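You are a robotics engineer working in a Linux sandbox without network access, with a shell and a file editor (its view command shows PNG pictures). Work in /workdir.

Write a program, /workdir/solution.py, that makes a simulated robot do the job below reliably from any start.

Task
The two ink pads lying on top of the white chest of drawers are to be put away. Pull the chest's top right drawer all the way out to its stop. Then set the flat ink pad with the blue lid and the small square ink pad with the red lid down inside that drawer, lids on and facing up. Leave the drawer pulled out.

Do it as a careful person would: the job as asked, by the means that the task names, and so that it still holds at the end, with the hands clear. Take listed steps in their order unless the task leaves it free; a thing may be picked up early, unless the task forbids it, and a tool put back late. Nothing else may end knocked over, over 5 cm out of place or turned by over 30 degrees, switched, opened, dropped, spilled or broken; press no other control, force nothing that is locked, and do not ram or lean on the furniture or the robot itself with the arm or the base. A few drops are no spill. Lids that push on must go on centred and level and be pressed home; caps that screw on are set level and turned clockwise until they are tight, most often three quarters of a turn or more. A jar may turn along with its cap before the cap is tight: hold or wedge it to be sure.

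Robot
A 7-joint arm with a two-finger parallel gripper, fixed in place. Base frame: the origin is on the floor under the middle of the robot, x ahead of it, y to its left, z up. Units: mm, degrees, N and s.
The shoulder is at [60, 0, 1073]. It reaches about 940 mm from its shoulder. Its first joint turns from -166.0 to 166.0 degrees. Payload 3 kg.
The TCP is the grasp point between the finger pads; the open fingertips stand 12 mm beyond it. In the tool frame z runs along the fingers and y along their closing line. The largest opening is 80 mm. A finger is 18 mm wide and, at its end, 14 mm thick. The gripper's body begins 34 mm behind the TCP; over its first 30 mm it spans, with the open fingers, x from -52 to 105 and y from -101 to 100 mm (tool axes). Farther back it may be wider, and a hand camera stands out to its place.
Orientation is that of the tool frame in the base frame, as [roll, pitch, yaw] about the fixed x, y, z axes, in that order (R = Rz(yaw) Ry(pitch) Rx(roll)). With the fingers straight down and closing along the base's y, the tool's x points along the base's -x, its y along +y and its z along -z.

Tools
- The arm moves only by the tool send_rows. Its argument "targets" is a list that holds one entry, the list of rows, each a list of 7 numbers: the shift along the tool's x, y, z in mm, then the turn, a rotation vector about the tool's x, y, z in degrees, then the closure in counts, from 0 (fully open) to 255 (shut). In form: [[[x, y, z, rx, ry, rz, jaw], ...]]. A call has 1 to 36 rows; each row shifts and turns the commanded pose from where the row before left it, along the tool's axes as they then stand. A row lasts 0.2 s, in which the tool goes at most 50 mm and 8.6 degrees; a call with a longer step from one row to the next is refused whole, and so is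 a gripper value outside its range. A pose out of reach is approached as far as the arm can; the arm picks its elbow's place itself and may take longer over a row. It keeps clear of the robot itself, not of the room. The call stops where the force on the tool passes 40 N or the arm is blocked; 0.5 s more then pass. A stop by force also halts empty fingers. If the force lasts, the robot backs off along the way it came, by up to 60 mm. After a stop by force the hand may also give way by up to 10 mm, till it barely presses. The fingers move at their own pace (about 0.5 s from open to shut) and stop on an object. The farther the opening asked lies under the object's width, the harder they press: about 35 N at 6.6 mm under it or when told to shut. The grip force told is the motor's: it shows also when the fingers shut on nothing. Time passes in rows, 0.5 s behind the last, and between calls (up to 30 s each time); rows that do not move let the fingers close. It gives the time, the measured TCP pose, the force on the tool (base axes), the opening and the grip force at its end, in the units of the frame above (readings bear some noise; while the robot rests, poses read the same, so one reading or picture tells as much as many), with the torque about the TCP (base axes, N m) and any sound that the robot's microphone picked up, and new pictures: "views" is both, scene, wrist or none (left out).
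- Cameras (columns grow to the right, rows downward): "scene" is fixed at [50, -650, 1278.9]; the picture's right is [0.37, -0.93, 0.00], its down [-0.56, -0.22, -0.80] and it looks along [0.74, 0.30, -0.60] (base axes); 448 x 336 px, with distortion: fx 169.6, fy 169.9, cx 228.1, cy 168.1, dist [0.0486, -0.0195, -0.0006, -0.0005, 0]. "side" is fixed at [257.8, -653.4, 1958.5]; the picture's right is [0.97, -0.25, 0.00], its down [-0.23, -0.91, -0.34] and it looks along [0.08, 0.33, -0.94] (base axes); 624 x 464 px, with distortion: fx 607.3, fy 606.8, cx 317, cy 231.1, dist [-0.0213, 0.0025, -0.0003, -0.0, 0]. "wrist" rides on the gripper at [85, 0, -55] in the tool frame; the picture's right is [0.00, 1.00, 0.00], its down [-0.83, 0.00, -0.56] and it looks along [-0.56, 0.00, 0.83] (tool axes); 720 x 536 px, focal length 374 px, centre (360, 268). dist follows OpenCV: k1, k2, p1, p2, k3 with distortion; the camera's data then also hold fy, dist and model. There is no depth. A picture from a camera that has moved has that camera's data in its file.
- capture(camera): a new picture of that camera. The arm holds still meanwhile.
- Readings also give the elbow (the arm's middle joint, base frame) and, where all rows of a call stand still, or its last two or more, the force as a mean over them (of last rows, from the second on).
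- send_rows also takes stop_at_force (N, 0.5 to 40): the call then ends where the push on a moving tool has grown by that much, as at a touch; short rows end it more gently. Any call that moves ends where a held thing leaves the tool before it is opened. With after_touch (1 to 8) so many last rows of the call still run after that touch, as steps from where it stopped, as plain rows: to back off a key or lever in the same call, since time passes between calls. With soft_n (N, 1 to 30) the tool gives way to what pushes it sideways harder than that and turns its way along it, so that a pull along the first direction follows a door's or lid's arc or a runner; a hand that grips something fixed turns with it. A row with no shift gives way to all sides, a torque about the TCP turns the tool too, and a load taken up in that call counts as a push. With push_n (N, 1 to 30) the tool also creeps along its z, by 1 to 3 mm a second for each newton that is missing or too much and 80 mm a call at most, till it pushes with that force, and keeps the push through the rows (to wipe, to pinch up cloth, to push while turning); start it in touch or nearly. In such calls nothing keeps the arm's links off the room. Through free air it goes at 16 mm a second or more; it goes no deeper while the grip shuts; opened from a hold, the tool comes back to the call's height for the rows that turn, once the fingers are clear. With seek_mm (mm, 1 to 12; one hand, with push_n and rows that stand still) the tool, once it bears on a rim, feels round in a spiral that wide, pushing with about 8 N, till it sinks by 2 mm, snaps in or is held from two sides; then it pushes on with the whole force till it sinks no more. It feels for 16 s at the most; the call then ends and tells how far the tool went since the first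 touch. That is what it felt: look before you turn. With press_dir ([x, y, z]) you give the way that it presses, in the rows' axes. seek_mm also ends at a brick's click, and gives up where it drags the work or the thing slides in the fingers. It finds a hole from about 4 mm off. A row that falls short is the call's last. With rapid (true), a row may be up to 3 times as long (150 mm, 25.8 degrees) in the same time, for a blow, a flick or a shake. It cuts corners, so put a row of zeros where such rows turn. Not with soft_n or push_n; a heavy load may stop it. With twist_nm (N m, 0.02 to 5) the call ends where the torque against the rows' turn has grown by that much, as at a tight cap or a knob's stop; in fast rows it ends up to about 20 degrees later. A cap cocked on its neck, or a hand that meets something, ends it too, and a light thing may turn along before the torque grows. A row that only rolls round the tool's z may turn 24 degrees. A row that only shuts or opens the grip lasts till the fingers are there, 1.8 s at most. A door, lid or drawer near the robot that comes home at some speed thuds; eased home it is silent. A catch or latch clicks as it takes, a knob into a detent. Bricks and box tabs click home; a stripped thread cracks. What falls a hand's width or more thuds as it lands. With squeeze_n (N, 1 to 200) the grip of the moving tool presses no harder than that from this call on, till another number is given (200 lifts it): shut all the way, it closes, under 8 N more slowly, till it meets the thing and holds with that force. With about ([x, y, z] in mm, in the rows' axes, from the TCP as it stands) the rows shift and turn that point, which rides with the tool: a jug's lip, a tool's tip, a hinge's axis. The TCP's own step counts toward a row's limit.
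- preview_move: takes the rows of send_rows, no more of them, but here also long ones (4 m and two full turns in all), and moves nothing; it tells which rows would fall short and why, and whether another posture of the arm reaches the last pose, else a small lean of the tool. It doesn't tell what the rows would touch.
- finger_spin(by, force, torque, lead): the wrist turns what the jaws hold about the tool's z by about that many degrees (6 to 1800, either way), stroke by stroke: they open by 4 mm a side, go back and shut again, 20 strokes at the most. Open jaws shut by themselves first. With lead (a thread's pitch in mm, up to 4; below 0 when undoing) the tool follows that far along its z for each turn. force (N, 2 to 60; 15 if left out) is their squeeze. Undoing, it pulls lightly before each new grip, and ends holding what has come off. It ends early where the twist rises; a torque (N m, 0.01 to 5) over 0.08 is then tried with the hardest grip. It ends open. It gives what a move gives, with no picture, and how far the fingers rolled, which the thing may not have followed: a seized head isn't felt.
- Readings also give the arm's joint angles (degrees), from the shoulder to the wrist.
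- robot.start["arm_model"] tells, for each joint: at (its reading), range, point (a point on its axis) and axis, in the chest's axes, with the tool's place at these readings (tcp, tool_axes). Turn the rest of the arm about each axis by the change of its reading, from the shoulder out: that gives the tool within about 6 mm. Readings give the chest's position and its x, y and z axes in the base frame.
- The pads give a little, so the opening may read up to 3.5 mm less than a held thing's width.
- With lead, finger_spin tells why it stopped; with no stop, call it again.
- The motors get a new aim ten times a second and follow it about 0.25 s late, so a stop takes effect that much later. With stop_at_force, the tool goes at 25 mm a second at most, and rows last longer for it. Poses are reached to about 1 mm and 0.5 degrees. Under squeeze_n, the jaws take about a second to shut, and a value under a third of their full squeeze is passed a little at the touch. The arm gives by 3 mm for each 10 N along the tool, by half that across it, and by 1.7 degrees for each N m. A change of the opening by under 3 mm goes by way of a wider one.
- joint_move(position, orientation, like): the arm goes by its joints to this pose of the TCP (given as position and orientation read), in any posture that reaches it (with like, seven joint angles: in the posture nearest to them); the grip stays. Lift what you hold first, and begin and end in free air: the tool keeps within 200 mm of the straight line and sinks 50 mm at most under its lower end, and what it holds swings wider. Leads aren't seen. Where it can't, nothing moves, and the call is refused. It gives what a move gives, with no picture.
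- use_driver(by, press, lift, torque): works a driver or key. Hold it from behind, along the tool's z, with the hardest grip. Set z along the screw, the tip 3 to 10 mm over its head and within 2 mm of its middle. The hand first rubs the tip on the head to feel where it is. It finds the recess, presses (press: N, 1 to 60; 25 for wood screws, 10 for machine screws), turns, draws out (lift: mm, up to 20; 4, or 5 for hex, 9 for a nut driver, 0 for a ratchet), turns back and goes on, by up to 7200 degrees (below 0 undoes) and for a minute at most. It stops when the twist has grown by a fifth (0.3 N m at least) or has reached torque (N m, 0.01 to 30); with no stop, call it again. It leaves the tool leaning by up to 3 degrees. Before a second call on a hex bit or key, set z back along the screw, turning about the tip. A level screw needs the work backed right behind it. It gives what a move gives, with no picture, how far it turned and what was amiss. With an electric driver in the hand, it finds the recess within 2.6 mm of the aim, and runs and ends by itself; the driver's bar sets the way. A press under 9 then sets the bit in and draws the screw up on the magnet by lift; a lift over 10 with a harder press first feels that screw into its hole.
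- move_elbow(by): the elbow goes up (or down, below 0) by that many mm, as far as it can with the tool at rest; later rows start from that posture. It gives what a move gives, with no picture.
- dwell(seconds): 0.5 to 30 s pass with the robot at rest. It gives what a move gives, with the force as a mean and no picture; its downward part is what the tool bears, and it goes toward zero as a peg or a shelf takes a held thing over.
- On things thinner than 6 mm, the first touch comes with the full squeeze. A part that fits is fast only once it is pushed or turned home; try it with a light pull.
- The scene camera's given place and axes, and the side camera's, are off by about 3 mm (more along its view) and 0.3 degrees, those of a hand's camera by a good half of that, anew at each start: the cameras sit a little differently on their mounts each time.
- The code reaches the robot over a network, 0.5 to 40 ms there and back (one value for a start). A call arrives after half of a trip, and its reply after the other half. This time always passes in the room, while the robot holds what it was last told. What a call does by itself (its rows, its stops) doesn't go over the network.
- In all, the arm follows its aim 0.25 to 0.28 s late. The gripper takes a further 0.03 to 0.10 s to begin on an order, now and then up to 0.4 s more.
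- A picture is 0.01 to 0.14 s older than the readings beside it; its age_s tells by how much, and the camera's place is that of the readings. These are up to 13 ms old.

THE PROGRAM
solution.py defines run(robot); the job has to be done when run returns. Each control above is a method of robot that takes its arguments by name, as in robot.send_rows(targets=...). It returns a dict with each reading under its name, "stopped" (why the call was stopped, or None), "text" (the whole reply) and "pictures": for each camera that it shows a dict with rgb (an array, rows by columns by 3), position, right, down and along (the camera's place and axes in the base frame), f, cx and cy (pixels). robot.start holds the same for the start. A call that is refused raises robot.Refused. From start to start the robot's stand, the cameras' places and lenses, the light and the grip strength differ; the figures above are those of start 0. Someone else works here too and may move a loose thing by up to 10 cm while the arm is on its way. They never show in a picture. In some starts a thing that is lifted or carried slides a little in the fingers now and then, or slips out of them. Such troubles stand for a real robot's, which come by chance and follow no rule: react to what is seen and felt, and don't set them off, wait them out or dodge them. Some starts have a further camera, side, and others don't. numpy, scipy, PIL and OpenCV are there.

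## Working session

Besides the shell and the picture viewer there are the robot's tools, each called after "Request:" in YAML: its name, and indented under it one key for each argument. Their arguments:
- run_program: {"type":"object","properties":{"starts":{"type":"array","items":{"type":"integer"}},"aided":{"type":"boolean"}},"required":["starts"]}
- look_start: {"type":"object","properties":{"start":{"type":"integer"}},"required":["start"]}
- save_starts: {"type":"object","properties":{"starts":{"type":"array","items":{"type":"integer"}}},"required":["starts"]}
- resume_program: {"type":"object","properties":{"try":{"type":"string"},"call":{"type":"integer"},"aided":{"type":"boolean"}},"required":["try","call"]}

Start 0 reads:
time: 0.0
position: [313.8, -369.8, 1161.4]
orientation: [-180.0, 0.0, -180.0]
force: [-0.1, -0.4, 0.2]
torque: [-0.02, 0.01, -0.03]
opening: 80.2
finger_force: 0.0
joint angles: [-1.1, -30.3, -45.1, 125.6, -21.4, 77.7, -37.2]
elbow: [-48.5, -55.5, 1374.2]
chest position: [0.0, 0.1, 1073.1]
chest axes: [[1.0, 0.0, 0.0], [0.0, 1.0, 0.0], [0.0, 0.0, 1.0]]
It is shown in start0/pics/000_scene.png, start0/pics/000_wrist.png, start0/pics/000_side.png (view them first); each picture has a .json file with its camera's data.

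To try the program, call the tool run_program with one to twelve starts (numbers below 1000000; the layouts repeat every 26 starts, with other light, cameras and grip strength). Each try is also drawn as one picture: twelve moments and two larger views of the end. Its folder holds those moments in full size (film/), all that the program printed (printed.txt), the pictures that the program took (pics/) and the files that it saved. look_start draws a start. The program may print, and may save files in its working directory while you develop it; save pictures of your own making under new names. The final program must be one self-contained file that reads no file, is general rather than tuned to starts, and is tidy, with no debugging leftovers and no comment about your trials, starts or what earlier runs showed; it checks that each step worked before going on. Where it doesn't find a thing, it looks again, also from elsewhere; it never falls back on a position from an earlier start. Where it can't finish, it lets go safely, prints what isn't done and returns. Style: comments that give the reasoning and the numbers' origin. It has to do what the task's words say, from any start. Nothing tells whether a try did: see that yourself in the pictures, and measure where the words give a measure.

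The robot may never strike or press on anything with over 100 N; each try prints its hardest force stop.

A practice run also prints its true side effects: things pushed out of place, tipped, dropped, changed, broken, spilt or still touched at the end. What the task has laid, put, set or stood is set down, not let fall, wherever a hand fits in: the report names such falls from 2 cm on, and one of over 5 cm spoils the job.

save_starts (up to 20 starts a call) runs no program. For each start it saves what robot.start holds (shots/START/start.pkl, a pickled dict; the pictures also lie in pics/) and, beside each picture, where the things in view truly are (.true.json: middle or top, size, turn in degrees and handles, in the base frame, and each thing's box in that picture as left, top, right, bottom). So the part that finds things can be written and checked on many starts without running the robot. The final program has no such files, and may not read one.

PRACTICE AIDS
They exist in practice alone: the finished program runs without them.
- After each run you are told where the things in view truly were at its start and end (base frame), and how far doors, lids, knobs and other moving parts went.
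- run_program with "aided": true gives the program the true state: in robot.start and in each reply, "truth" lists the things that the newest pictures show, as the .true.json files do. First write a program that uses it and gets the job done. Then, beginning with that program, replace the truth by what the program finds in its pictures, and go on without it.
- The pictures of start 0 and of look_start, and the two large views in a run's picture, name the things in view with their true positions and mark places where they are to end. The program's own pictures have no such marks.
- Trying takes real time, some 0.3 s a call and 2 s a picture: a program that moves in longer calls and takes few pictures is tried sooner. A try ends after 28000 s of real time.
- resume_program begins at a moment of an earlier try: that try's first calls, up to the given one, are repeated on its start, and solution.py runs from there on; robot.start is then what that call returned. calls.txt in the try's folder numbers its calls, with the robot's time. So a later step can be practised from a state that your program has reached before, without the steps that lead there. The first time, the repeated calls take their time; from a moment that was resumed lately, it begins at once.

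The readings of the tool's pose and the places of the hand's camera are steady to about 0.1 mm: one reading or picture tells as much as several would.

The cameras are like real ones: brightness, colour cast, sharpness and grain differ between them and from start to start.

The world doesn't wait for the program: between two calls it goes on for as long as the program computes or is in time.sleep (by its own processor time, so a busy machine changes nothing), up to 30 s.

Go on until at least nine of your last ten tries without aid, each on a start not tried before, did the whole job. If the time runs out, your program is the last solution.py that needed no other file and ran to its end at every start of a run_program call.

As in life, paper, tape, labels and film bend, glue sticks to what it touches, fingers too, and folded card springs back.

```bash
cd /workdir; ls -laR . | head -50; cat start0/pics/*.json; nproc; python3 -V; pip list 2>/dev/null
```

```text
.:
total 16
drwxr-xr-x  4 agent agent 4096 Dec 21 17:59 .
drwxr-xr-x 22 root  root  4096 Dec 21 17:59 ..
drwxr-xr-x  2 agent agent 4096 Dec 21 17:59 pics
drwxr-xr-x  3 agent agent 4096 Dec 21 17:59 start0

./pics:
total 8
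drwxr-xr-x 2 agent agent 4096 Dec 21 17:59 .
drwxr-xr-x 4 agent agent 4096 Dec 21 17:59 ..

./start0:
total 12
drwxr-xr-x 3 agent agent 4096 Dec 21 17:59 .
drwxr-xr-x 4 agent agent 4096 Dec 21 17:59 ..
drwxr-xr-x 2 agent agent 4096 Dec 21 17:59 pics

./start0/pics:
total 1060
drwxr-xr-x 2 agent agent   4096 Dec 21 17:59 .
drwxr-xr-x 3 agent agent   4096 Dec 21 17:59 ..
-rw-r--r-- 1 agent agent    276 Jan  1  1970 000_scene.json
-rw-r--r-- 1 agent agent 190254 Jan  1  1970 000_scene.png
-rw-r--r-- 1 agent agent    273 Jan  1  1970 000_side.json
-rw-r--r-- 1 agent agent 392999 Jan  1  1970 000_side.png
-rw-r--r-- 1 agent agent    194 Jan  1  1970 000_wrist.json
-rw-r--r-- 1 agent agent 478328 Jan  1  1970 000_wrist.png
{"position": [50.0, -650.0, 1278.9], "right": [0.3717, -0.9283, 0.0], "down": [-0.5587, -0.2237, -0.7987], "along": [0.7414, 0.2969, -0.6018], "f": 169.6, "cx": 228.1, "cy": 168.1, "fy": 169.9, "dist": [0.0486, -0.0195, -0.0006, -0.0005, 0], "model": "radial", "age_s": 0.041}{"position": [257.8, -653.4, 1958.5], "right": [0.9695, -0.2453, 0.0], "down": [-0.2306, -0.9113, -0.341], "along": [0.0836, 0.3306, -0.9401], "f": 607.3, "cx": 317.0, "cy": 231.1, "fy": 606.8, "dist": [-0.0213, 0.0025, -0.0003, -0.0, 0], "model": "radial", "age_s": 0.038}{"position": [228.2, -370.2, 1215.4], "right": [-0.0015, 1.0, 0.0012], "down": [0.8271, 0.0005, 0.5621], "along": [0.5621, 0.0018, -0.8271], "f": 373.8, "cx": 360.0, "cy": 268.0, "age_s": 0.033}2
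Python 3.13.15
```

View /workdir/start0/pics/000_scene.png

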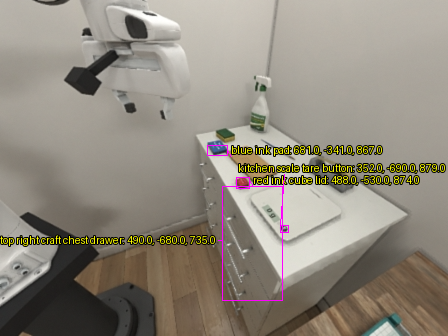

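View /workdir/start0/pics/000_wrist.png

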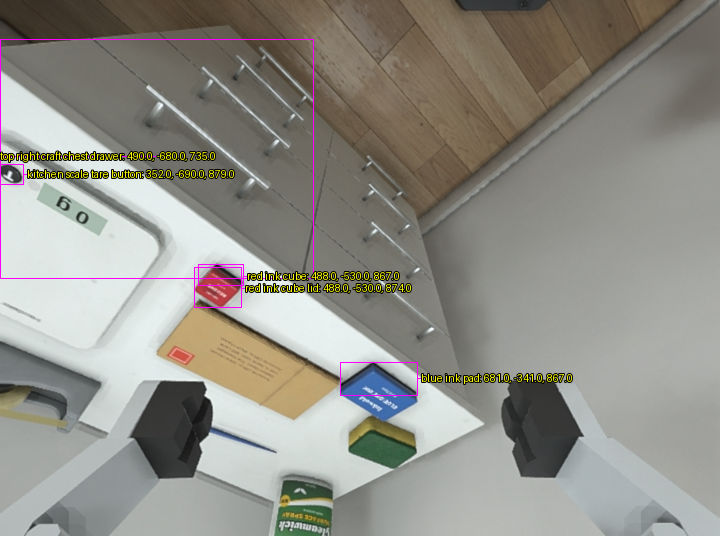

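View /workdir/start0/pics/000_side.png

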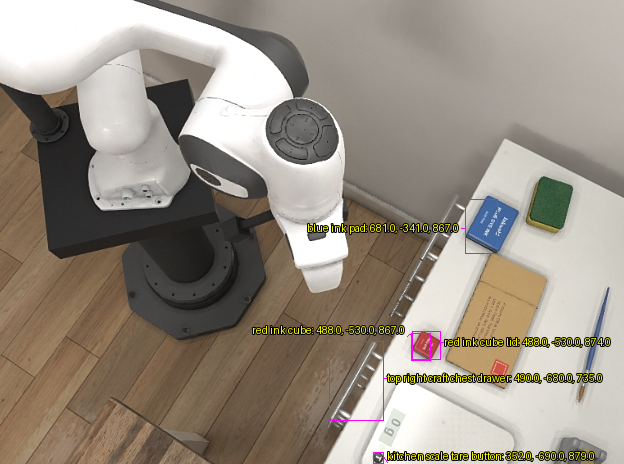

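Request:
save_starts:
  starts: [0,1,2,3,4,5,6,7,8,9,10,11,12,13,14,15,16,17,18,19]

```text
shots/0: start.pkl, pics/000_scene.true.json, pics/000_wrist.true.json, pics/000_side.true.json
shots/1: start.pkl, pics/000_scene.true.json, pics/000_wrist.true.json, pics/000_side.true.json
shots/2: start.pkl, pics/000_scene.true.json, pics/000_wrist.true.json, pics/000_side.true.json
shots/3: start.pkl, pics/000_scene.true.json, pics/000_wrist.true.json, pics/000_side.true.json
shots/4: start.pkl, pics/000_scene.true.json, pics/000_wrist.true.json, pics/000_side.true.json
shots/5: start.pkl, pics/000_scene.true.json, pics/000_wrist.true.json, pics/000_side.true.json
shots/6: start.pkl, pics/000_scene.true.json, pics/000_wrist.true.json, pics/000_side.true.json
shots/7: start.pkl, pics/000_scene.true.json, pics/000_wrist.true.json, pics/000_side.true.json
shots/8: start.pkl, pics/000_scene.true.json, pics/000_wrist.true.json, pics/000_side.true.json
shots/9: start.pkl, pics/000_scene.true.json, pics/000_wrist.true.json, pics/000_side.true.json
shots/10: start.pkl, pics/000_scene.true.json, pics/000_wrist.true.json, pics/000_side.true.json
shots/11: start.pkl, pics/000_scene.true.json, pics/000_wrist.true.json, pics/000_side.true.json
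shots/12: start.pkl, pics/000_scene.true.json, pics/000_wrist.true.json, pics/000_side.true.json
shots/13: start.pkl, pics/000_scene.true.json, pics/000_wrist.true.json, pics/000_side.true.json
shots/14: start.pkl, pics/000_scene.true.json, pics/000_wrist.true.json, pics/000_side.true.json
shots/15: start.pkl, pics/000_scene.true.json, pics/000_wrist.true.json, pics/000_side.true.json
shots/16: start.pkl, pics/000_scene.true.json, pics/000_wrist.true.json, pics/000_side.true.json
shots/17: start.pkl, pics/000_scene.true.json, pics/000_wrist.true.json, pics/000_side.true.json
shots/18: start.pkl, pics/000_scene.true.json, pics/000_wrist.true.json, pics/000_side.true.json
shots/19: start.pkl, pics/000_scene.true.json, pics/000_wrist.true.json, pics/000_side.true.json
```

Request:
save_starts:
  starts: [20,21,22,23,24,25,26,27,28,29,30,31,32,33,34,35,36,37,38,39]

```text
shots/20: start.pkl, pics/000_scene.true.json, pics/000_wrist.true.json, pics/000_side.true.json
shots/21: start.pkl, pics/000_scene.true.json, pics/000_wrist.true.json, pics/000_side.true.json
shots/22: start.pkl, pics/000_scene.true.json, pics/000_wrist.true.json, pics/000_side.true.json
shots/23: start.pkl, pics/000_scene.true.json, pics/000_wrist.true.json, pics/000_side.true.json
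shots/24: start.pkl, pics/000_scene.true.json, pics/000_wrist.true.json, pics/000_side.true.json
shots/25: start.pkl, pics/000_scene.true.json, pics/000_wrist.true.json, pics/000_side.true.json
shots/26: start.pkl, pics/000_scene.true.json, pics/000_wrist.true.json, pics/000_side.true.json
shots/27: start.pkl, pics/000_scene.true.json, pics/000_wrist.true.json, pics/000_side.true.json
shots/28: start.pkl, pics/000_scene.true.json, pics/000_wrist.true.json, pics/000_side.true.json
shots/29: start.pkl, pics/000_scene.true.json, pics/000_wrist.true.json, pics/000_side.true.json
shots/30: start.pkl, pics/000_scene.true.json, pics/000_wrist.true.json, pics/000_side.true.json
shots/31: start.pkl, pics/000_scene.true.json, pics/000_wrist.true.json, pics/000_side.true.json
shots/32: start.pkl, pics/000_scene.true.json, pics/000_wrist.true.json, pics/000_side.true.json
shots/33: start.pkl, pics/000_scene.true.json, pics/000_wrist.true.json, pics/000_side.true.json
shots/34: start.pkl, pics/000_scene.true.json, pics/000_wrist.true.json, pics/000_side.true.json
shots/35: start.pkl, pics/000_scene.true.json, pics/000_wrist.true.json, pics/000_side.true.json
shots/36: start.pkl, pics/000_scene.true.json, pics/000_wrist.true.json, pics/000_side.true.json
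shots/37: start.pkl, pics/000_scene.true.json, pics/000_wrist.true.json, pics/000_side.true.json
shots/38: start.pkl, pics/000_scene.true.json, pics/000_wrist.true.json, pics/000_side.true.json
shots/39: start.pkl, pics/000_scene.true.json, pics/000_wrist.true.json, pics/000_side.true.json
```

```bash
cd /workdir; cat shots/0/pics/*.true.json; python3 -c "
import pickle,pprint
s=pickle.load(open('shots/0/start.pkl','rb'))
for k,v in s.items():
    if k=='pictures':
        for c,p in v.items(): print(c,{a:(b if a!='rgb' else b.shape) for a,b in p.items()})
    else: print(k); pprint.pprint(v)
"; ls shots/0 shots/0/pics
```

```text
{"time_s": 0.0, "things": [{"name": "top right craft chest drawer", "centre": [490.0, -680.0, 735.0], "handles": [[357.0, -547.0, 751.0]], "moves": "slides", "axis": [-0.71, 0.71, 0.0], "now": 0.0, "shut_open": [0.0, 343.0], "box": [222, 186, 282, 300]}, {"name": "blue ink pad", "centre": [681.0, -341.0, 867.0], "size": [94.0, 68.0, 15.0], "yaw": -135.0, "tilt": 0, "foot_top_z": [860.0, 875.0], "box": [207, 145, 227, 155]}, {"name": "red ink cube", "centre": [488.0, -530.0, 867.0], "size": [38.0, 38.0, 15.0], "yaw": -135.0, "tilt": 0, "foot_top_z": [860.0, 875.0]}, {"name": "red ink cube lid", "centre": [488.0, -530.0, 874.0], "size": [38.0, 38.0, 12.0], "yaw": -135.0, "tilt": 0, "foot_top_z": [868.0, 880.0], "box": [236, 177, 249, 188]}, {"name": "kitchen scale tare button", "centre": [352.0, -690.0, 879.0], "handles": [[352.0, -690.0, 881.0]], "moves": "slides", "axis": [0.0, 0.0, -1.0], "now": -0.0, "shut_open": [0.0, 2.0], "box": [280, 225, 288, 232]}]}{"time_s": 0.0, "things": [{"name": "top right craft chest drawer", "centre": [490.0, -680.0, 735.0], "handles": [[357.0, -547.0, 751.0]], "moves": "slides", "axis": [-0.71, 0.71, 0.0], "now":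 0.0, "shut_open": [0.0, 343.0], "box": [329, 341, 383, 420]}, {"name": "blue ink pad", "centre": [681.0, -341.0, 867.0], "size": [94.0, 68.0, 15.0], "yaw": -135.0, "tilt": 0, "foot_top_z": [860.0, 875.0], "box": [465, 199, 497, 253]}, {"name": "red ink cube", "centre": [488.0, -530.0, 867.0], "size": [38.0, 38.0, 15.0], "yaw": -135.0, "tilt": 0, "foot_top_z": [860.0, 875.0], "box": [411, 333, 430, 360]}, {"name": "red ink cube lid", "centre": [488.0, -530.0, 874.0], "size": [38.0, 38.0, 12.0], "yaw": -135.0, "tilt": 0, "foot_top_z": [868.0, 880.0], "box": [412, 331, 440, 359]}, {"name": "kitchen scale tare button", "centre": [352.0, -690.0, 879.0], "handles": [[352.0, -690.0, 881.0]], "moves": "slides", "axis": [0.0, 0.0, -1.0], "now": -0.0, "shut_open": [0.0, 2.0], "box": [373, 452, 383, 463]}]}{"time_s": 0.0, "things": [{"name": "top right craft chest drawer", "centre": [490.0, -680.0, 735.0], "handles": [[357.0, -547.0, 751.0]], "moves": "slides", "axis": [-0.71, 0.71, 0.0], "now": 0.0, "shut_open": [0.0, 343.0], "box": [0, 39, 313, 278]}, {"name": "blue ink pad", "centre": [681.0, -341.0, 867.0], "size": [94.0, 68.0, 15.0], "yaw": -135.0, "tilt": 0, "foot_top_z": [860.0, 875.0], "box": [340, 362, 417, 395]}, {"name": "red ink cube", "centre": [488.0, -530.0, 867.0], "size": [38.0, 38.0, 15.0], "yaw": -135.0, "tilt": 0, "foot_top_z": [860.0, 875.0], "box": [198, 264, 243, 285]}, {"name": "red ink cube lid", "centre": [488.0, -530.0, 874.0], "size": [38.0, 38.0, 12.0], "yaw": -135.0, "tilt": 0, "foot_top_z": [868.0, 880.0], "box": [194, 267, 241, 307]}, {"name": "kitchen scale tare button", "centre": [352.0, -690.0, 879.0], "handles": [[352.0, -690.0, 881.0]], "moves": "slides", "axis": [0.0, 0.0, -1.0], "now": -0.0, "shut_open": [0.0, 2.0], "box": [0, 164, 23, 184]}]}stopped
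None
text
('time: 0.0\n'
 'position: [313.8, -369.8, 1161.4]\n'
 'orientation: [-180.0, 0.0, -180.0]\n'
 'force: [-0.1, -0.4, 0.2]\n'
 'torque: [-0.02, 0.01, -0.03]\n'
 'opening: 80.2\n'
 'finger_force: 0.0\n'
 'joint angles: [-1.1, -30.3, -45.1, 125.6, -21.4, 77.7, -37.2]\n'
 'elbow: [-48.5, -55.5, 1374.2]\n'
 'chest position: [0.0, 0.1, 1073.1]\n'
 'chest axes: [[1.0, 0.0, 0.0], [0.0, 1.0, 0.0], [0.0, 0.0, 1.0]]')
time
0.0
position
[313.8, -369.8, 1161.4]
orientation
[-180.0, 0.0, -180.0]
force
[-0.1, -0.4, 0.2]
torque
[-0.02, 0.01, -0.03]
opening
80.2
finger_force
0.0
joint angles
[-1.1, -30.3, -45.1, 125.6, -21.4, 77.7, -37.2]
elbow
[-48.5, -55.5, 1374.2]
chest position
[0.0, 0.1, 1073.1]
chest axes
[[1.0, 0.0, 0.0], [0.0, 1.0, 0.0], [0.0, 0.0, 1.0]]
scene {'position': array([  50. , -650. , 1278.9]), 'right': array([ 0.3717, -0.9283,  0.    ]), 'down': array([-0.5587, -0.2237, -0.7987]), 'along': array([ 0.7414,  0.2969, -0.6018]), 'f': 169.6, 'cx': 228.1, 'cy': 168.1, 'fy': 169.9, 'dist': array([ 0.0486, -0.0195, -0.0006, -0.0005,  0.    ]), 'model': 'radial', 'age_s': 0.041, 'rgb': (336, 448, 3)}
wrist {'position': array([ 228.2, -370.2, 1215.4]), 'right': array([-0.0015,  1.    ,  0.0012]), 'down': array([8.271e-01, 5.000e-04, 5.621e-01]), 'along': array([ 0.5621,  0.0018, -0.8271]), 'f': 373.8, 'cx': 360.0, 'cy': 268.0, 'age_s': 0.033, 'rgb': (536, 720, 3)}
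side {'position': array([ 257.8, -653.4, 1958.5]), 'right': array([ 0.9695, -0.2453,  0.    ]), 'down': array([-0.2306, -0.9113, -0.341 ]), 'along': array([ 0.0836,  0.3306, -0.9401]), 'f': 607.3, 'cx': 317.0, 'cy': 231.1, 'fy': 606.8, 'dist': array([-0.0213,  0.0025, -0.0003, -0.    ,  0.    ]), 'model': 'radial', 'age_s': 0.038, 'rgb': (464, 624, 3)}
arm_model
{'at': [-1.07, -30.28, -45.06, 125.62, -21.42, 77.71, -37.2],
 'axis': [[0.0, 0.0, 1.0],
          [0.0187, 0.9998, 0.0],
          [-0.5042, 0.0094, 0.8636],
          [0.6244, 0.6948, 0.3569],
          [0.7786, -0.5901, -0.2134],
          [0.6041, 0.7969, 0.0002],
          [-0.0003, 0.0005, -1.0]],
 'point': [[60.0, 0.0, 0.0],
           [60.0, 0.0, 0.0],
           [-99.3, 3.0, 272.9],
           [-50.1, -56.3, 302.3],
           [243.7, -316.9, 295.4],
           [243.7, -316.9, 295.4],
           [313.8, -370.0, 188.3]],
 'range': [[-164.0, 164.0],
           [-99.0, 99.0],
           [-164.0, 164.0],
           [6.0, 174.0],
           [-164.0, 164.0],
           [-33.0, 179.0],
           [-209.0, 119.0]],
 'slides': [False, False, False, False, False, False, False],
 'tcp': [313.8, -369.9, 88.3],
 'tool_axes': [[-1.0, -0.0006, 0.0003],
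               [-0.0006, 1.0, 0.0005],
               [-0.0003, 0.0005, -1.0]]}
shots/0:
pics
start.pkl

shots/0/pics:
000_scene.json
000_scene.png
000_scene.true.json
000_side.json
000_side.png
000_side.true.json
000_wrist.json
000_wrist.png
000_wrist.true.json
```

```bash
cd /workdir; mkdir -p dev; cat > dev/mont.py <<'E'
import pickle,sys,cv2,numpy as np
def mont(ims,cols,w,h):
    rows=(len(ims)+cols-1)//cols
    M=np.zeros((rows*h,cols*w,3),np.uint8)
    for i,(n,im) in enumerate(ims):
        t=cv2.resize(im,(w,h),interpolation=cv2.INTER_AREA)
        cv2.putText(t,str(n),(5,20),0,0.7,(255,0,255),2)
        M[i//cols*h:(i//cols+1)*h,i%cols*w:(i%cols+1)*w]=t
    return M
if __name__=='__main__':
  for cam in ['wrist','scene','side']:
    for a in (0,9,18):
        ims=[]
        for i in range(a,a+9):
            s=pickle.load(open(f'shots/{i}/start.pkl','rb'))
            if cam in s['pictures']: ims.append((i,s['pictures'][cam]['rgb'][...,::-1].copy()))
        cv2.imwrite(f'dev/m_{cam}_{a}.png',mont(ims,3,600,450))
E
python3 dev/mont.py
python3 - <<'E'
import pickle,json,glob
for i in range(40):
    s=pickle.load(open(f'/workdir/shots/{i}/start.pkl','rb'))
    print(i,s['position'],s['orientation'],s['chest position'] if 'chest position' in s else '',[(c,p['rgb'].shape[:2],p['f'],p['position']) for c,p in s['pictures'].items()])
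E
```

```text
0 [313.8, -369.8, 1161.4] [-180.0, 0.0, -180.0] [0.0, 0.1, 1073.1] [('scene', (336, 448), 169.6, array([  50. , -650. , 1278.9])), ('wrist', (536, 720), 373.8, array([ 228.2, -370.2, 1215.4])), ('side', (464, 624), 607.3, array([ 257.8, -653.4, 1958.5]))]
1 [306.0, 468.7, 1088.9] [-180.0, 0.0, -180.0] [0.1, -0.1, 1073.0] [('scene', (336, 448), 225.9, array([  50. , -500. , 1438.9])), ('wrist', (536, 720), 373.8, array([ 221.3,  469.3, 1142.9])), ('side', (464, 624), 607.3, array([ 824.5,  449.8, 1924. ]))]
2 [425.8, -185.2, 1106.9] [-180.0, 0.0, -180.0] [-0.1, 0.0, 1073.1] [('scene', (336, 448), 175.9, array([  50. , -500. , 1278.9])), ('wrist', (536, 720), 373.8, array([ 340.5, -186.1, 1160.4])), ('side', (464, 624), 607.3, array([ 889.6,   65.3, 1951.4]))]
3 [147.7, 428.2, 1122.9] [-180.0, 0.0, 180.0] [-0.1, -0.1, 1073.2] [('scene', (336, 448), 186.9, array([ 400. , -500. , 1438.9])), ('wrist', (536, 720), 373.8, array([  62.6,  427.3, 1176.6])), ('side', (464, 624), 514.4, array([ 311.9,  628.3, 1986.4]))]
4 [322.9, -308.1, 1067.7] [180.0, 0.0, 180.0] [-0.0, -0.1, 1073.1] [('scene', (336, 448), 207.6, array([  50. , -650. , 1438.9])), ('wrist', (536, 720), 373.8, array([ 238.8, -308.5, 1121.2])), ('side', (464, 624), 607.3, array([ 182.9, -765.4, 1909.3]))]
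5 [402.3, 81.4, 1149.6] [180.0, 0.0, 180.0] [0.1, -0.1, 1072.8] [('scene', (336, 448), 186.1, array([  50. , -650. , 1438.9])), ('wrist', (536, 720), 373.8, array([ 318.2,   81.7, 1203.1])), ('side', (464, 624), 489.8, array([ 396.3,  640. , 1991.4]))]
6 [371.4, -165.2, 1129.2] [-180.0, 0.0, -180.0] [-0.1, 0.1, 1073.0] [('scene', (336, 448), 210.1, array([  50. , -500. , 1278.9])), ('wrist', (536, 720), 373.8, array([ 287. , -165.7, 1182.9])), ('side', (464, 624), 531.1, array([ 745.5,  194.4, 1976.9]))]
7 [348.3, 421.5, 1149.1] [-180.0, 0.0, 180.0] [0.1, 0.1, 1072.9] [('scene', (336, 448), 198.1, array([ 220. , -650. , 1278.9])), ('wrist', (536, 720), 373.8, array([ 263.7,  422. , 1203.1])), ('side', (464, 624), 567.2, array([ -71.4,  523.3, 1919.9]))]
8 [160.0, -477.4, 1137.6] [180.0, 0.0, -180.0] [0.0, 0.1, 1073.0] [('scene', (336, 448), 175.1, array([ 220. , -650. , 1438.9])), ('wrist', (536, 720), 373.8, array([  75.4, -477. , 1191.3])), ('side', (464, 624), 552.5, array([ 635.8, -321.4, 1973. ]))]
9 [411.4, 257.2, 1066.7] [180.0, 0.0, -180.0] [0.1, 0.0, 1073.0] [('scene', (336, 448), 221.3, array([  50. , -500. , 1278.9])), ('wrist', (536, 720), 373.8, array([ 326.2,  257.7, 1120.3])), ('side', (464, 624), 607.3, array([ 529.3,  890.1, 1927.4]))]
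10 [344.7, -209.2, 1086.0] [-180.0, 0.0, 180.0] [-0.1, -0.1, 1073.1] [('scene', (336, 448), 224.8, array([ 220. , -650. , 1278.9])), ('wrist', (536, 720), 373.8, array([ 259.8, -208.2, 1139.6])), ('side', (464, 624), 562.4, array([ 612. ,  363.3, 1954.4]))]
11 [398.2, 100.0, 1147.2] [180.0, 0.0, -180.0] [-0.0, 0.0, 1073.1] [('scene', (336, 448), 191.3, array([  50. , -650. , 1438.9])), ('wrist', (536, 720), 373.8, array([ 313.4,  101. , 1200.8])), ('side', (464, 624), 607.3, array([  82.8,  352.7, 1944.5]))]
12 [283.8, -244.6, 1125.9] [-180.0, 0.0, -180.0] [-0.1, 0.1, 1073.1] [('scene', (336, 448), 202.0, array([  50. , -500. , 1438.9])), ('wrist', (536, 720), 373.8, array([ 198.4, -244.2, 1180. ])), ('side', (464, 624), 411.9, array([  76.4, -272.7, 1939.4]))]
13 [486.4, 205.3, 1107.4] [180.0, 0.0, 180.0] [0.1, 0.1, 1073.0] [('scene', (336, 448), 173.9, array([ 220. , -650. , 1438.9])), ('wrist', (536, 720), 373.8, array([ 400.7,  206. , 1161.1])), ('side', (464, 624), 556.6, array([ 379.3,  876.8, 1935.3]))]
14 [337.3, 303.3, 1143.5] [-180.0, 0.0, -180.0] [-0.1, -0.1, 1073.1] [('scene', (336, 448), 209.1, array([  50.4,  500. , 1278.7])), ('wrist', (536, 720), 373.8, array([ 252.8,  303.7, 1197.5])), ('side', (464, 624), 607.3, array([ 557.1,  151.8, 1945. ]))]
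15 [136.7, 479.9, 1138.4] [180.0, 0.0, -180.0] [-0.1, 0.1, 1073.1] [('scene', (336, 448), 203.8, array([ 400. , -500. , 1438.9])), ('wrist', (536, 720), 373.8, array([  52.3,  480. , 1192.4])), ('side', (464, 624), 607.3, array([ 261.9,  489.8, 1991.6]))]
16 [416.2, -291.0, 1158.5] [180.0, 0.0, 180.0] [-0.1, 0.2, 1072.9] [('scene', (336, 448), 164.5, array([  50. , -500. , 1278.9])), ('wrist', (536, 720), 373.8, array([ 331.6, -290.3, 1211.9])), ('side', (464, 624), 607.3, array([ 277.5, -418.5, 1992.2]))]
17 [447.7, 294.0, 1119.8] [180.0, 0.0, -180.0] [0.1, -0.2, 1072.9] [('scene', (336, 448), 209.2, array([  50. , -650. , 1438.8])), ('wrist', (536, 720), 373.8, array([ 362.5,  294.5, 1173.5])), ('side', (464, 624), 534.3, array([ 328. ,  745.3, 1969.6]))]
18 [364.6, 316.2, 1073.7] [180.0, 0.0, -180.0] [-0.0, 0.1, 1073.1] [('scene', (336, 448), 226.7, array([  50. , -650. , 1438.9])), ('wrist', (536, 720), 373.8, array([ 279.2,  317.1, 1127.5])), ('side', (464, 624), 607.3, array([ 795.6, -122. , 1960.8]))]
19 [94.6, 457.6, 1097.5] [180.0, 0.0, 180.0] [-0.1, -0.1, 1073.0] [('scene', (336, 448), 182.4, array([ 400. , -500. , 1438.9])), ('wrist', (536, 720), 373.8, array([   9.9,  456.7, 1151.5])), ('side', (464, 624), 503.6, array([ 386.5,  636.8, 1988.7]))]
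20 [241.7, -462.0, 1087.3] [180.0, 0.0, 180.0] [-0.0, -0.3, 1073.1] [('scene', (336, 448), 196.1, array([ 400. , -650. , 1438.9])), ('wrist', (536, 720), 373.8, array([ 156.8, -462.6, 1141.2])), ('side', (464, 624), 607.3, array([ 556.8,  -68. , 1936.7]))]
21 [129.3, 446.1, 1115.0] [180.0, 0.0, 180.0] [-0.1, 0.1, 1072.8] [('scene', (336, 448), 190.3, array([ 400. , -500. , 1438.9])), ('wrist', (536, 720), 373.8, array([  44. ,  446.9, 1168.7])), ('side', (464, 624), 607.3, array([ 536.7,  399. , 1989.2]))]
22 [462.2, -203.5, 1088.3] [-180.0, 0.0, -180.0] [-0.1, -0.0, 1073.0] [('scene', (336, 448), 220.5, array([  50. , -500. , 1278.9])), ('wrist', (536, 720), 373.8, array([ 376.9, -204.4, 1141.8])), ('side', (464, 624), 607.3, array([ 858.8,   -4. , 1958.8]))]
23 [133.2, 385.4, 1094.3] [-180.0, 0.0, -180.0] [-0.0, 0.1, 1072.9] [('scene', (336, 448), 182.8, array([ 400. , -500. , 1438.9])), ('wrist', (536, 720), 373.8, array([  47.5,  385.7, 1147.7])), ('side', (464, 624), 607.3, array([ 520.6,  371.9, 1988. ]))]
24 [348.7, 438.0, 1081.9] [-180.0, 0.0, -180.0] [0.2, 0.1, 1072.9] [('scene', (336, 448), 221.7, array([  50. , -500. , 1438.9])), ('wrist', (536, 720), 373.8, array([ 264.2,  437.8, 1135.8])), ('side', (464, 624), 512.9, array([ 464.8,   98.9, 1915.4]))]
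25 [470.4, 66.1, 1067.9] [-180.0, 0.0, 180.0] [-0.3, -0.2, 1073.2] [('scene', (336, 448), 220.5, array([  50. , -500. , 1438.9])), ('wrist', (536, 720), 373.8, array([ 384.6,   65.5, 1121.4])), ('side', (464, 624), 508.3, array([ 463.4,  612. , 1988.7]))]
26 [122.6, -507.2, 1098.4] [180.0, 0.0, 180.0] [-0.2, -0.1, 1072.9] [('scene', (336, 448), 205.5, array([ 400. , -650. , 1438.9])), ('wrist', (536, 720), 373.8, array([  37.9, -507. , 1152.4])), ('side', (464, 624), 583.5, array([ 764.3, -233.6, 1925.5]))]
27 [305.8, 282.8, 1150.7] [-180.0, 0.0, -180.0] [0.1, 0.2, 1073.1] [('scene', (336, 448), 188.0, array([  50. , -500. , 1438.9])), ('wrist', (536, 720), 373.8, array([ 220.1,  282.8, 1204.8])), ('side', (464, 624), 607.3, array([ 316.7,  574.4, 1992.2]))]
28 [457.3, 62.1, 1101.4] [-180.0, 0.0, -180.0] [-0.1, -0.2, 1073.1] [('scene', (336, 448), 181.6, array([  50. , -500. , 1278.9])), ('wrist', (536, 720), 373.8, array([ 372.8,   63.1, 1155.1])), ('side', (464, 624), 607.3, array([ 671.6,  -58.9, 1989.3]))]
29 [409.3, 106.6, 1063.9] [-180.0, 0.0, 180.0] [-0.0, -0.0, 1072.9] [('scene', (336, 448), 204.6, array([  50. , -650. , 1438.8])), ('wrist', (536, 720), 373.8, array([ 323.6,  106. , 1117.8])), ('side', (464, 624), 586.3, array([ 147.4,  455. , 1970. ]))]
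30 [324.8, -294.4, 1127.1] [-180.0, 0.0, 180.0] [0.0, 0.1, 1073.0] [('scene', (336, 448), 197.3, array([  50. , -650. , 1438.9])), ('wrist', (536, 720), 373.8, array([ 240.7, -294.4, 1181.2])), ('side', (464, 624), 607.3, array([  78.2, -609. , 1925.7]))]
31 [-4.4, 431.5, 1105.6] [-180.0, 0.0, -180.0] [0.0, 0.1, 1073.0] [('scene', (336, 448), 191.3, array([ 220. , -500. , 1438.9])), ('wrist', (536, 720), 373.8, array([ -90. ,  431.8, 1159.4])), ('side', (464, 624), 607.3, array([ 331.7,  413. , 1990.6]))]
32 [341.2, 199.9, 1145.8] [180.0, 0.0, 180.0] [0.0, 0.1, 1073.0] [('scene', (336, 448), 174.1, array([  50. , -500. , 1438.9])), ('wrist', (536, 720), 373.8, array([ 255.8,  200.4, 1199.6])), ('side', (464, 624), 607.3, array([ 904. , -159.8, 1923.3]))]
33 [-42.8, 422.8, 1062.8] [180.0, 0.0, -179.9] [0.1, 0.0, 1073.0] [('scene', (336, 448), 177.3, array([ 220. , -500. , 1438.9])), ('wrist', (536, 720), 373.8, array([-127.3,  422.7, 1116.9])), ('side', (464, 624), 579.0, array([  78.8,  493. , 1967.3]))]
34 [129.4, -491.7, 1066.6] [-180.0, 0.0, -180.0] [0.1, 0.3, 1072.9] [('scene', (336, 448), 230.0, array([ 400. , -650. , 1438.9])), ('wrist', (536, 720), 373.8, array([  44. , -492.4, 1120.2])), ('side', (464, 624), 518.8, array([ 599.5, -395.6, 1983.1]))]
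35 [451.7, 259.3, 1069.7] [180.0, 0.0, 180.0] [0.1, 0.2, 1073.0] [('scene', (336, 448), 196.6, array([  50. , -650. , 1438.9])), ('wrist', (536, 720), 373.8, array([ 366.9,  260.1, 1123.6])), ('side', (464, 624), 571.8, array([ 281.7,  590.4, 1986.8]))]
36 [459.0, -105.1, 1118.5] [180.0, 0.0, -180.0] [-0.0, 0.0, 1073.0] [('scene', (336, 448), 178.7, array([  50. , -500. , 1278.9])), ('wrist', (536, 720), 373.8, array([ 373.7, -105.7, 1172.3])), ('side', (464, 624), 607.3, array([ 507.8,  338.3, 1960.6]))]
37 [374.5, 194.6, 1156.8] [180.0, 0.0, 180.0] [-0.0, -0.0, 1072.9] [('scene', (336, 448), 200.2, array([ 220. , -500. , 1438.9])), ('wrist', (536, 720), 373.8, array([ 288.9,  194.6, 1210.5])), ('side', (464, 624), 607.3, array([  14. ,  614.7, 1919.1]))]
38 [199.5, -446.8, 1088.1] [-180.0, 0.0, 180.0] [0.1, -0.0, 1073.0] [('scene', (336, 448), 185.7, array([  50. , -650. , 1438.9])), ('wrist', (536, 720), 373.8, array([ 114. , -445.7, 1141.7])), ('side', (464, 624), 607.3, array([ 553.1, -268.3, 1982.4]))]
39 [69.6, 513.9, 1091.2] [-180.0, 0.0, -180.0] [-0.1, 0.1, 1073.0] [('scene', (336, 448), 227.4, array([ 400. , -500. , 1438.8])), ('wrist', (536, 720), 373.8, array([ -14.7,  514. , 1145.1])), ('side', (464, 624), 525.1, array([ 201.1,  383.7, 1966.3]))]
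```

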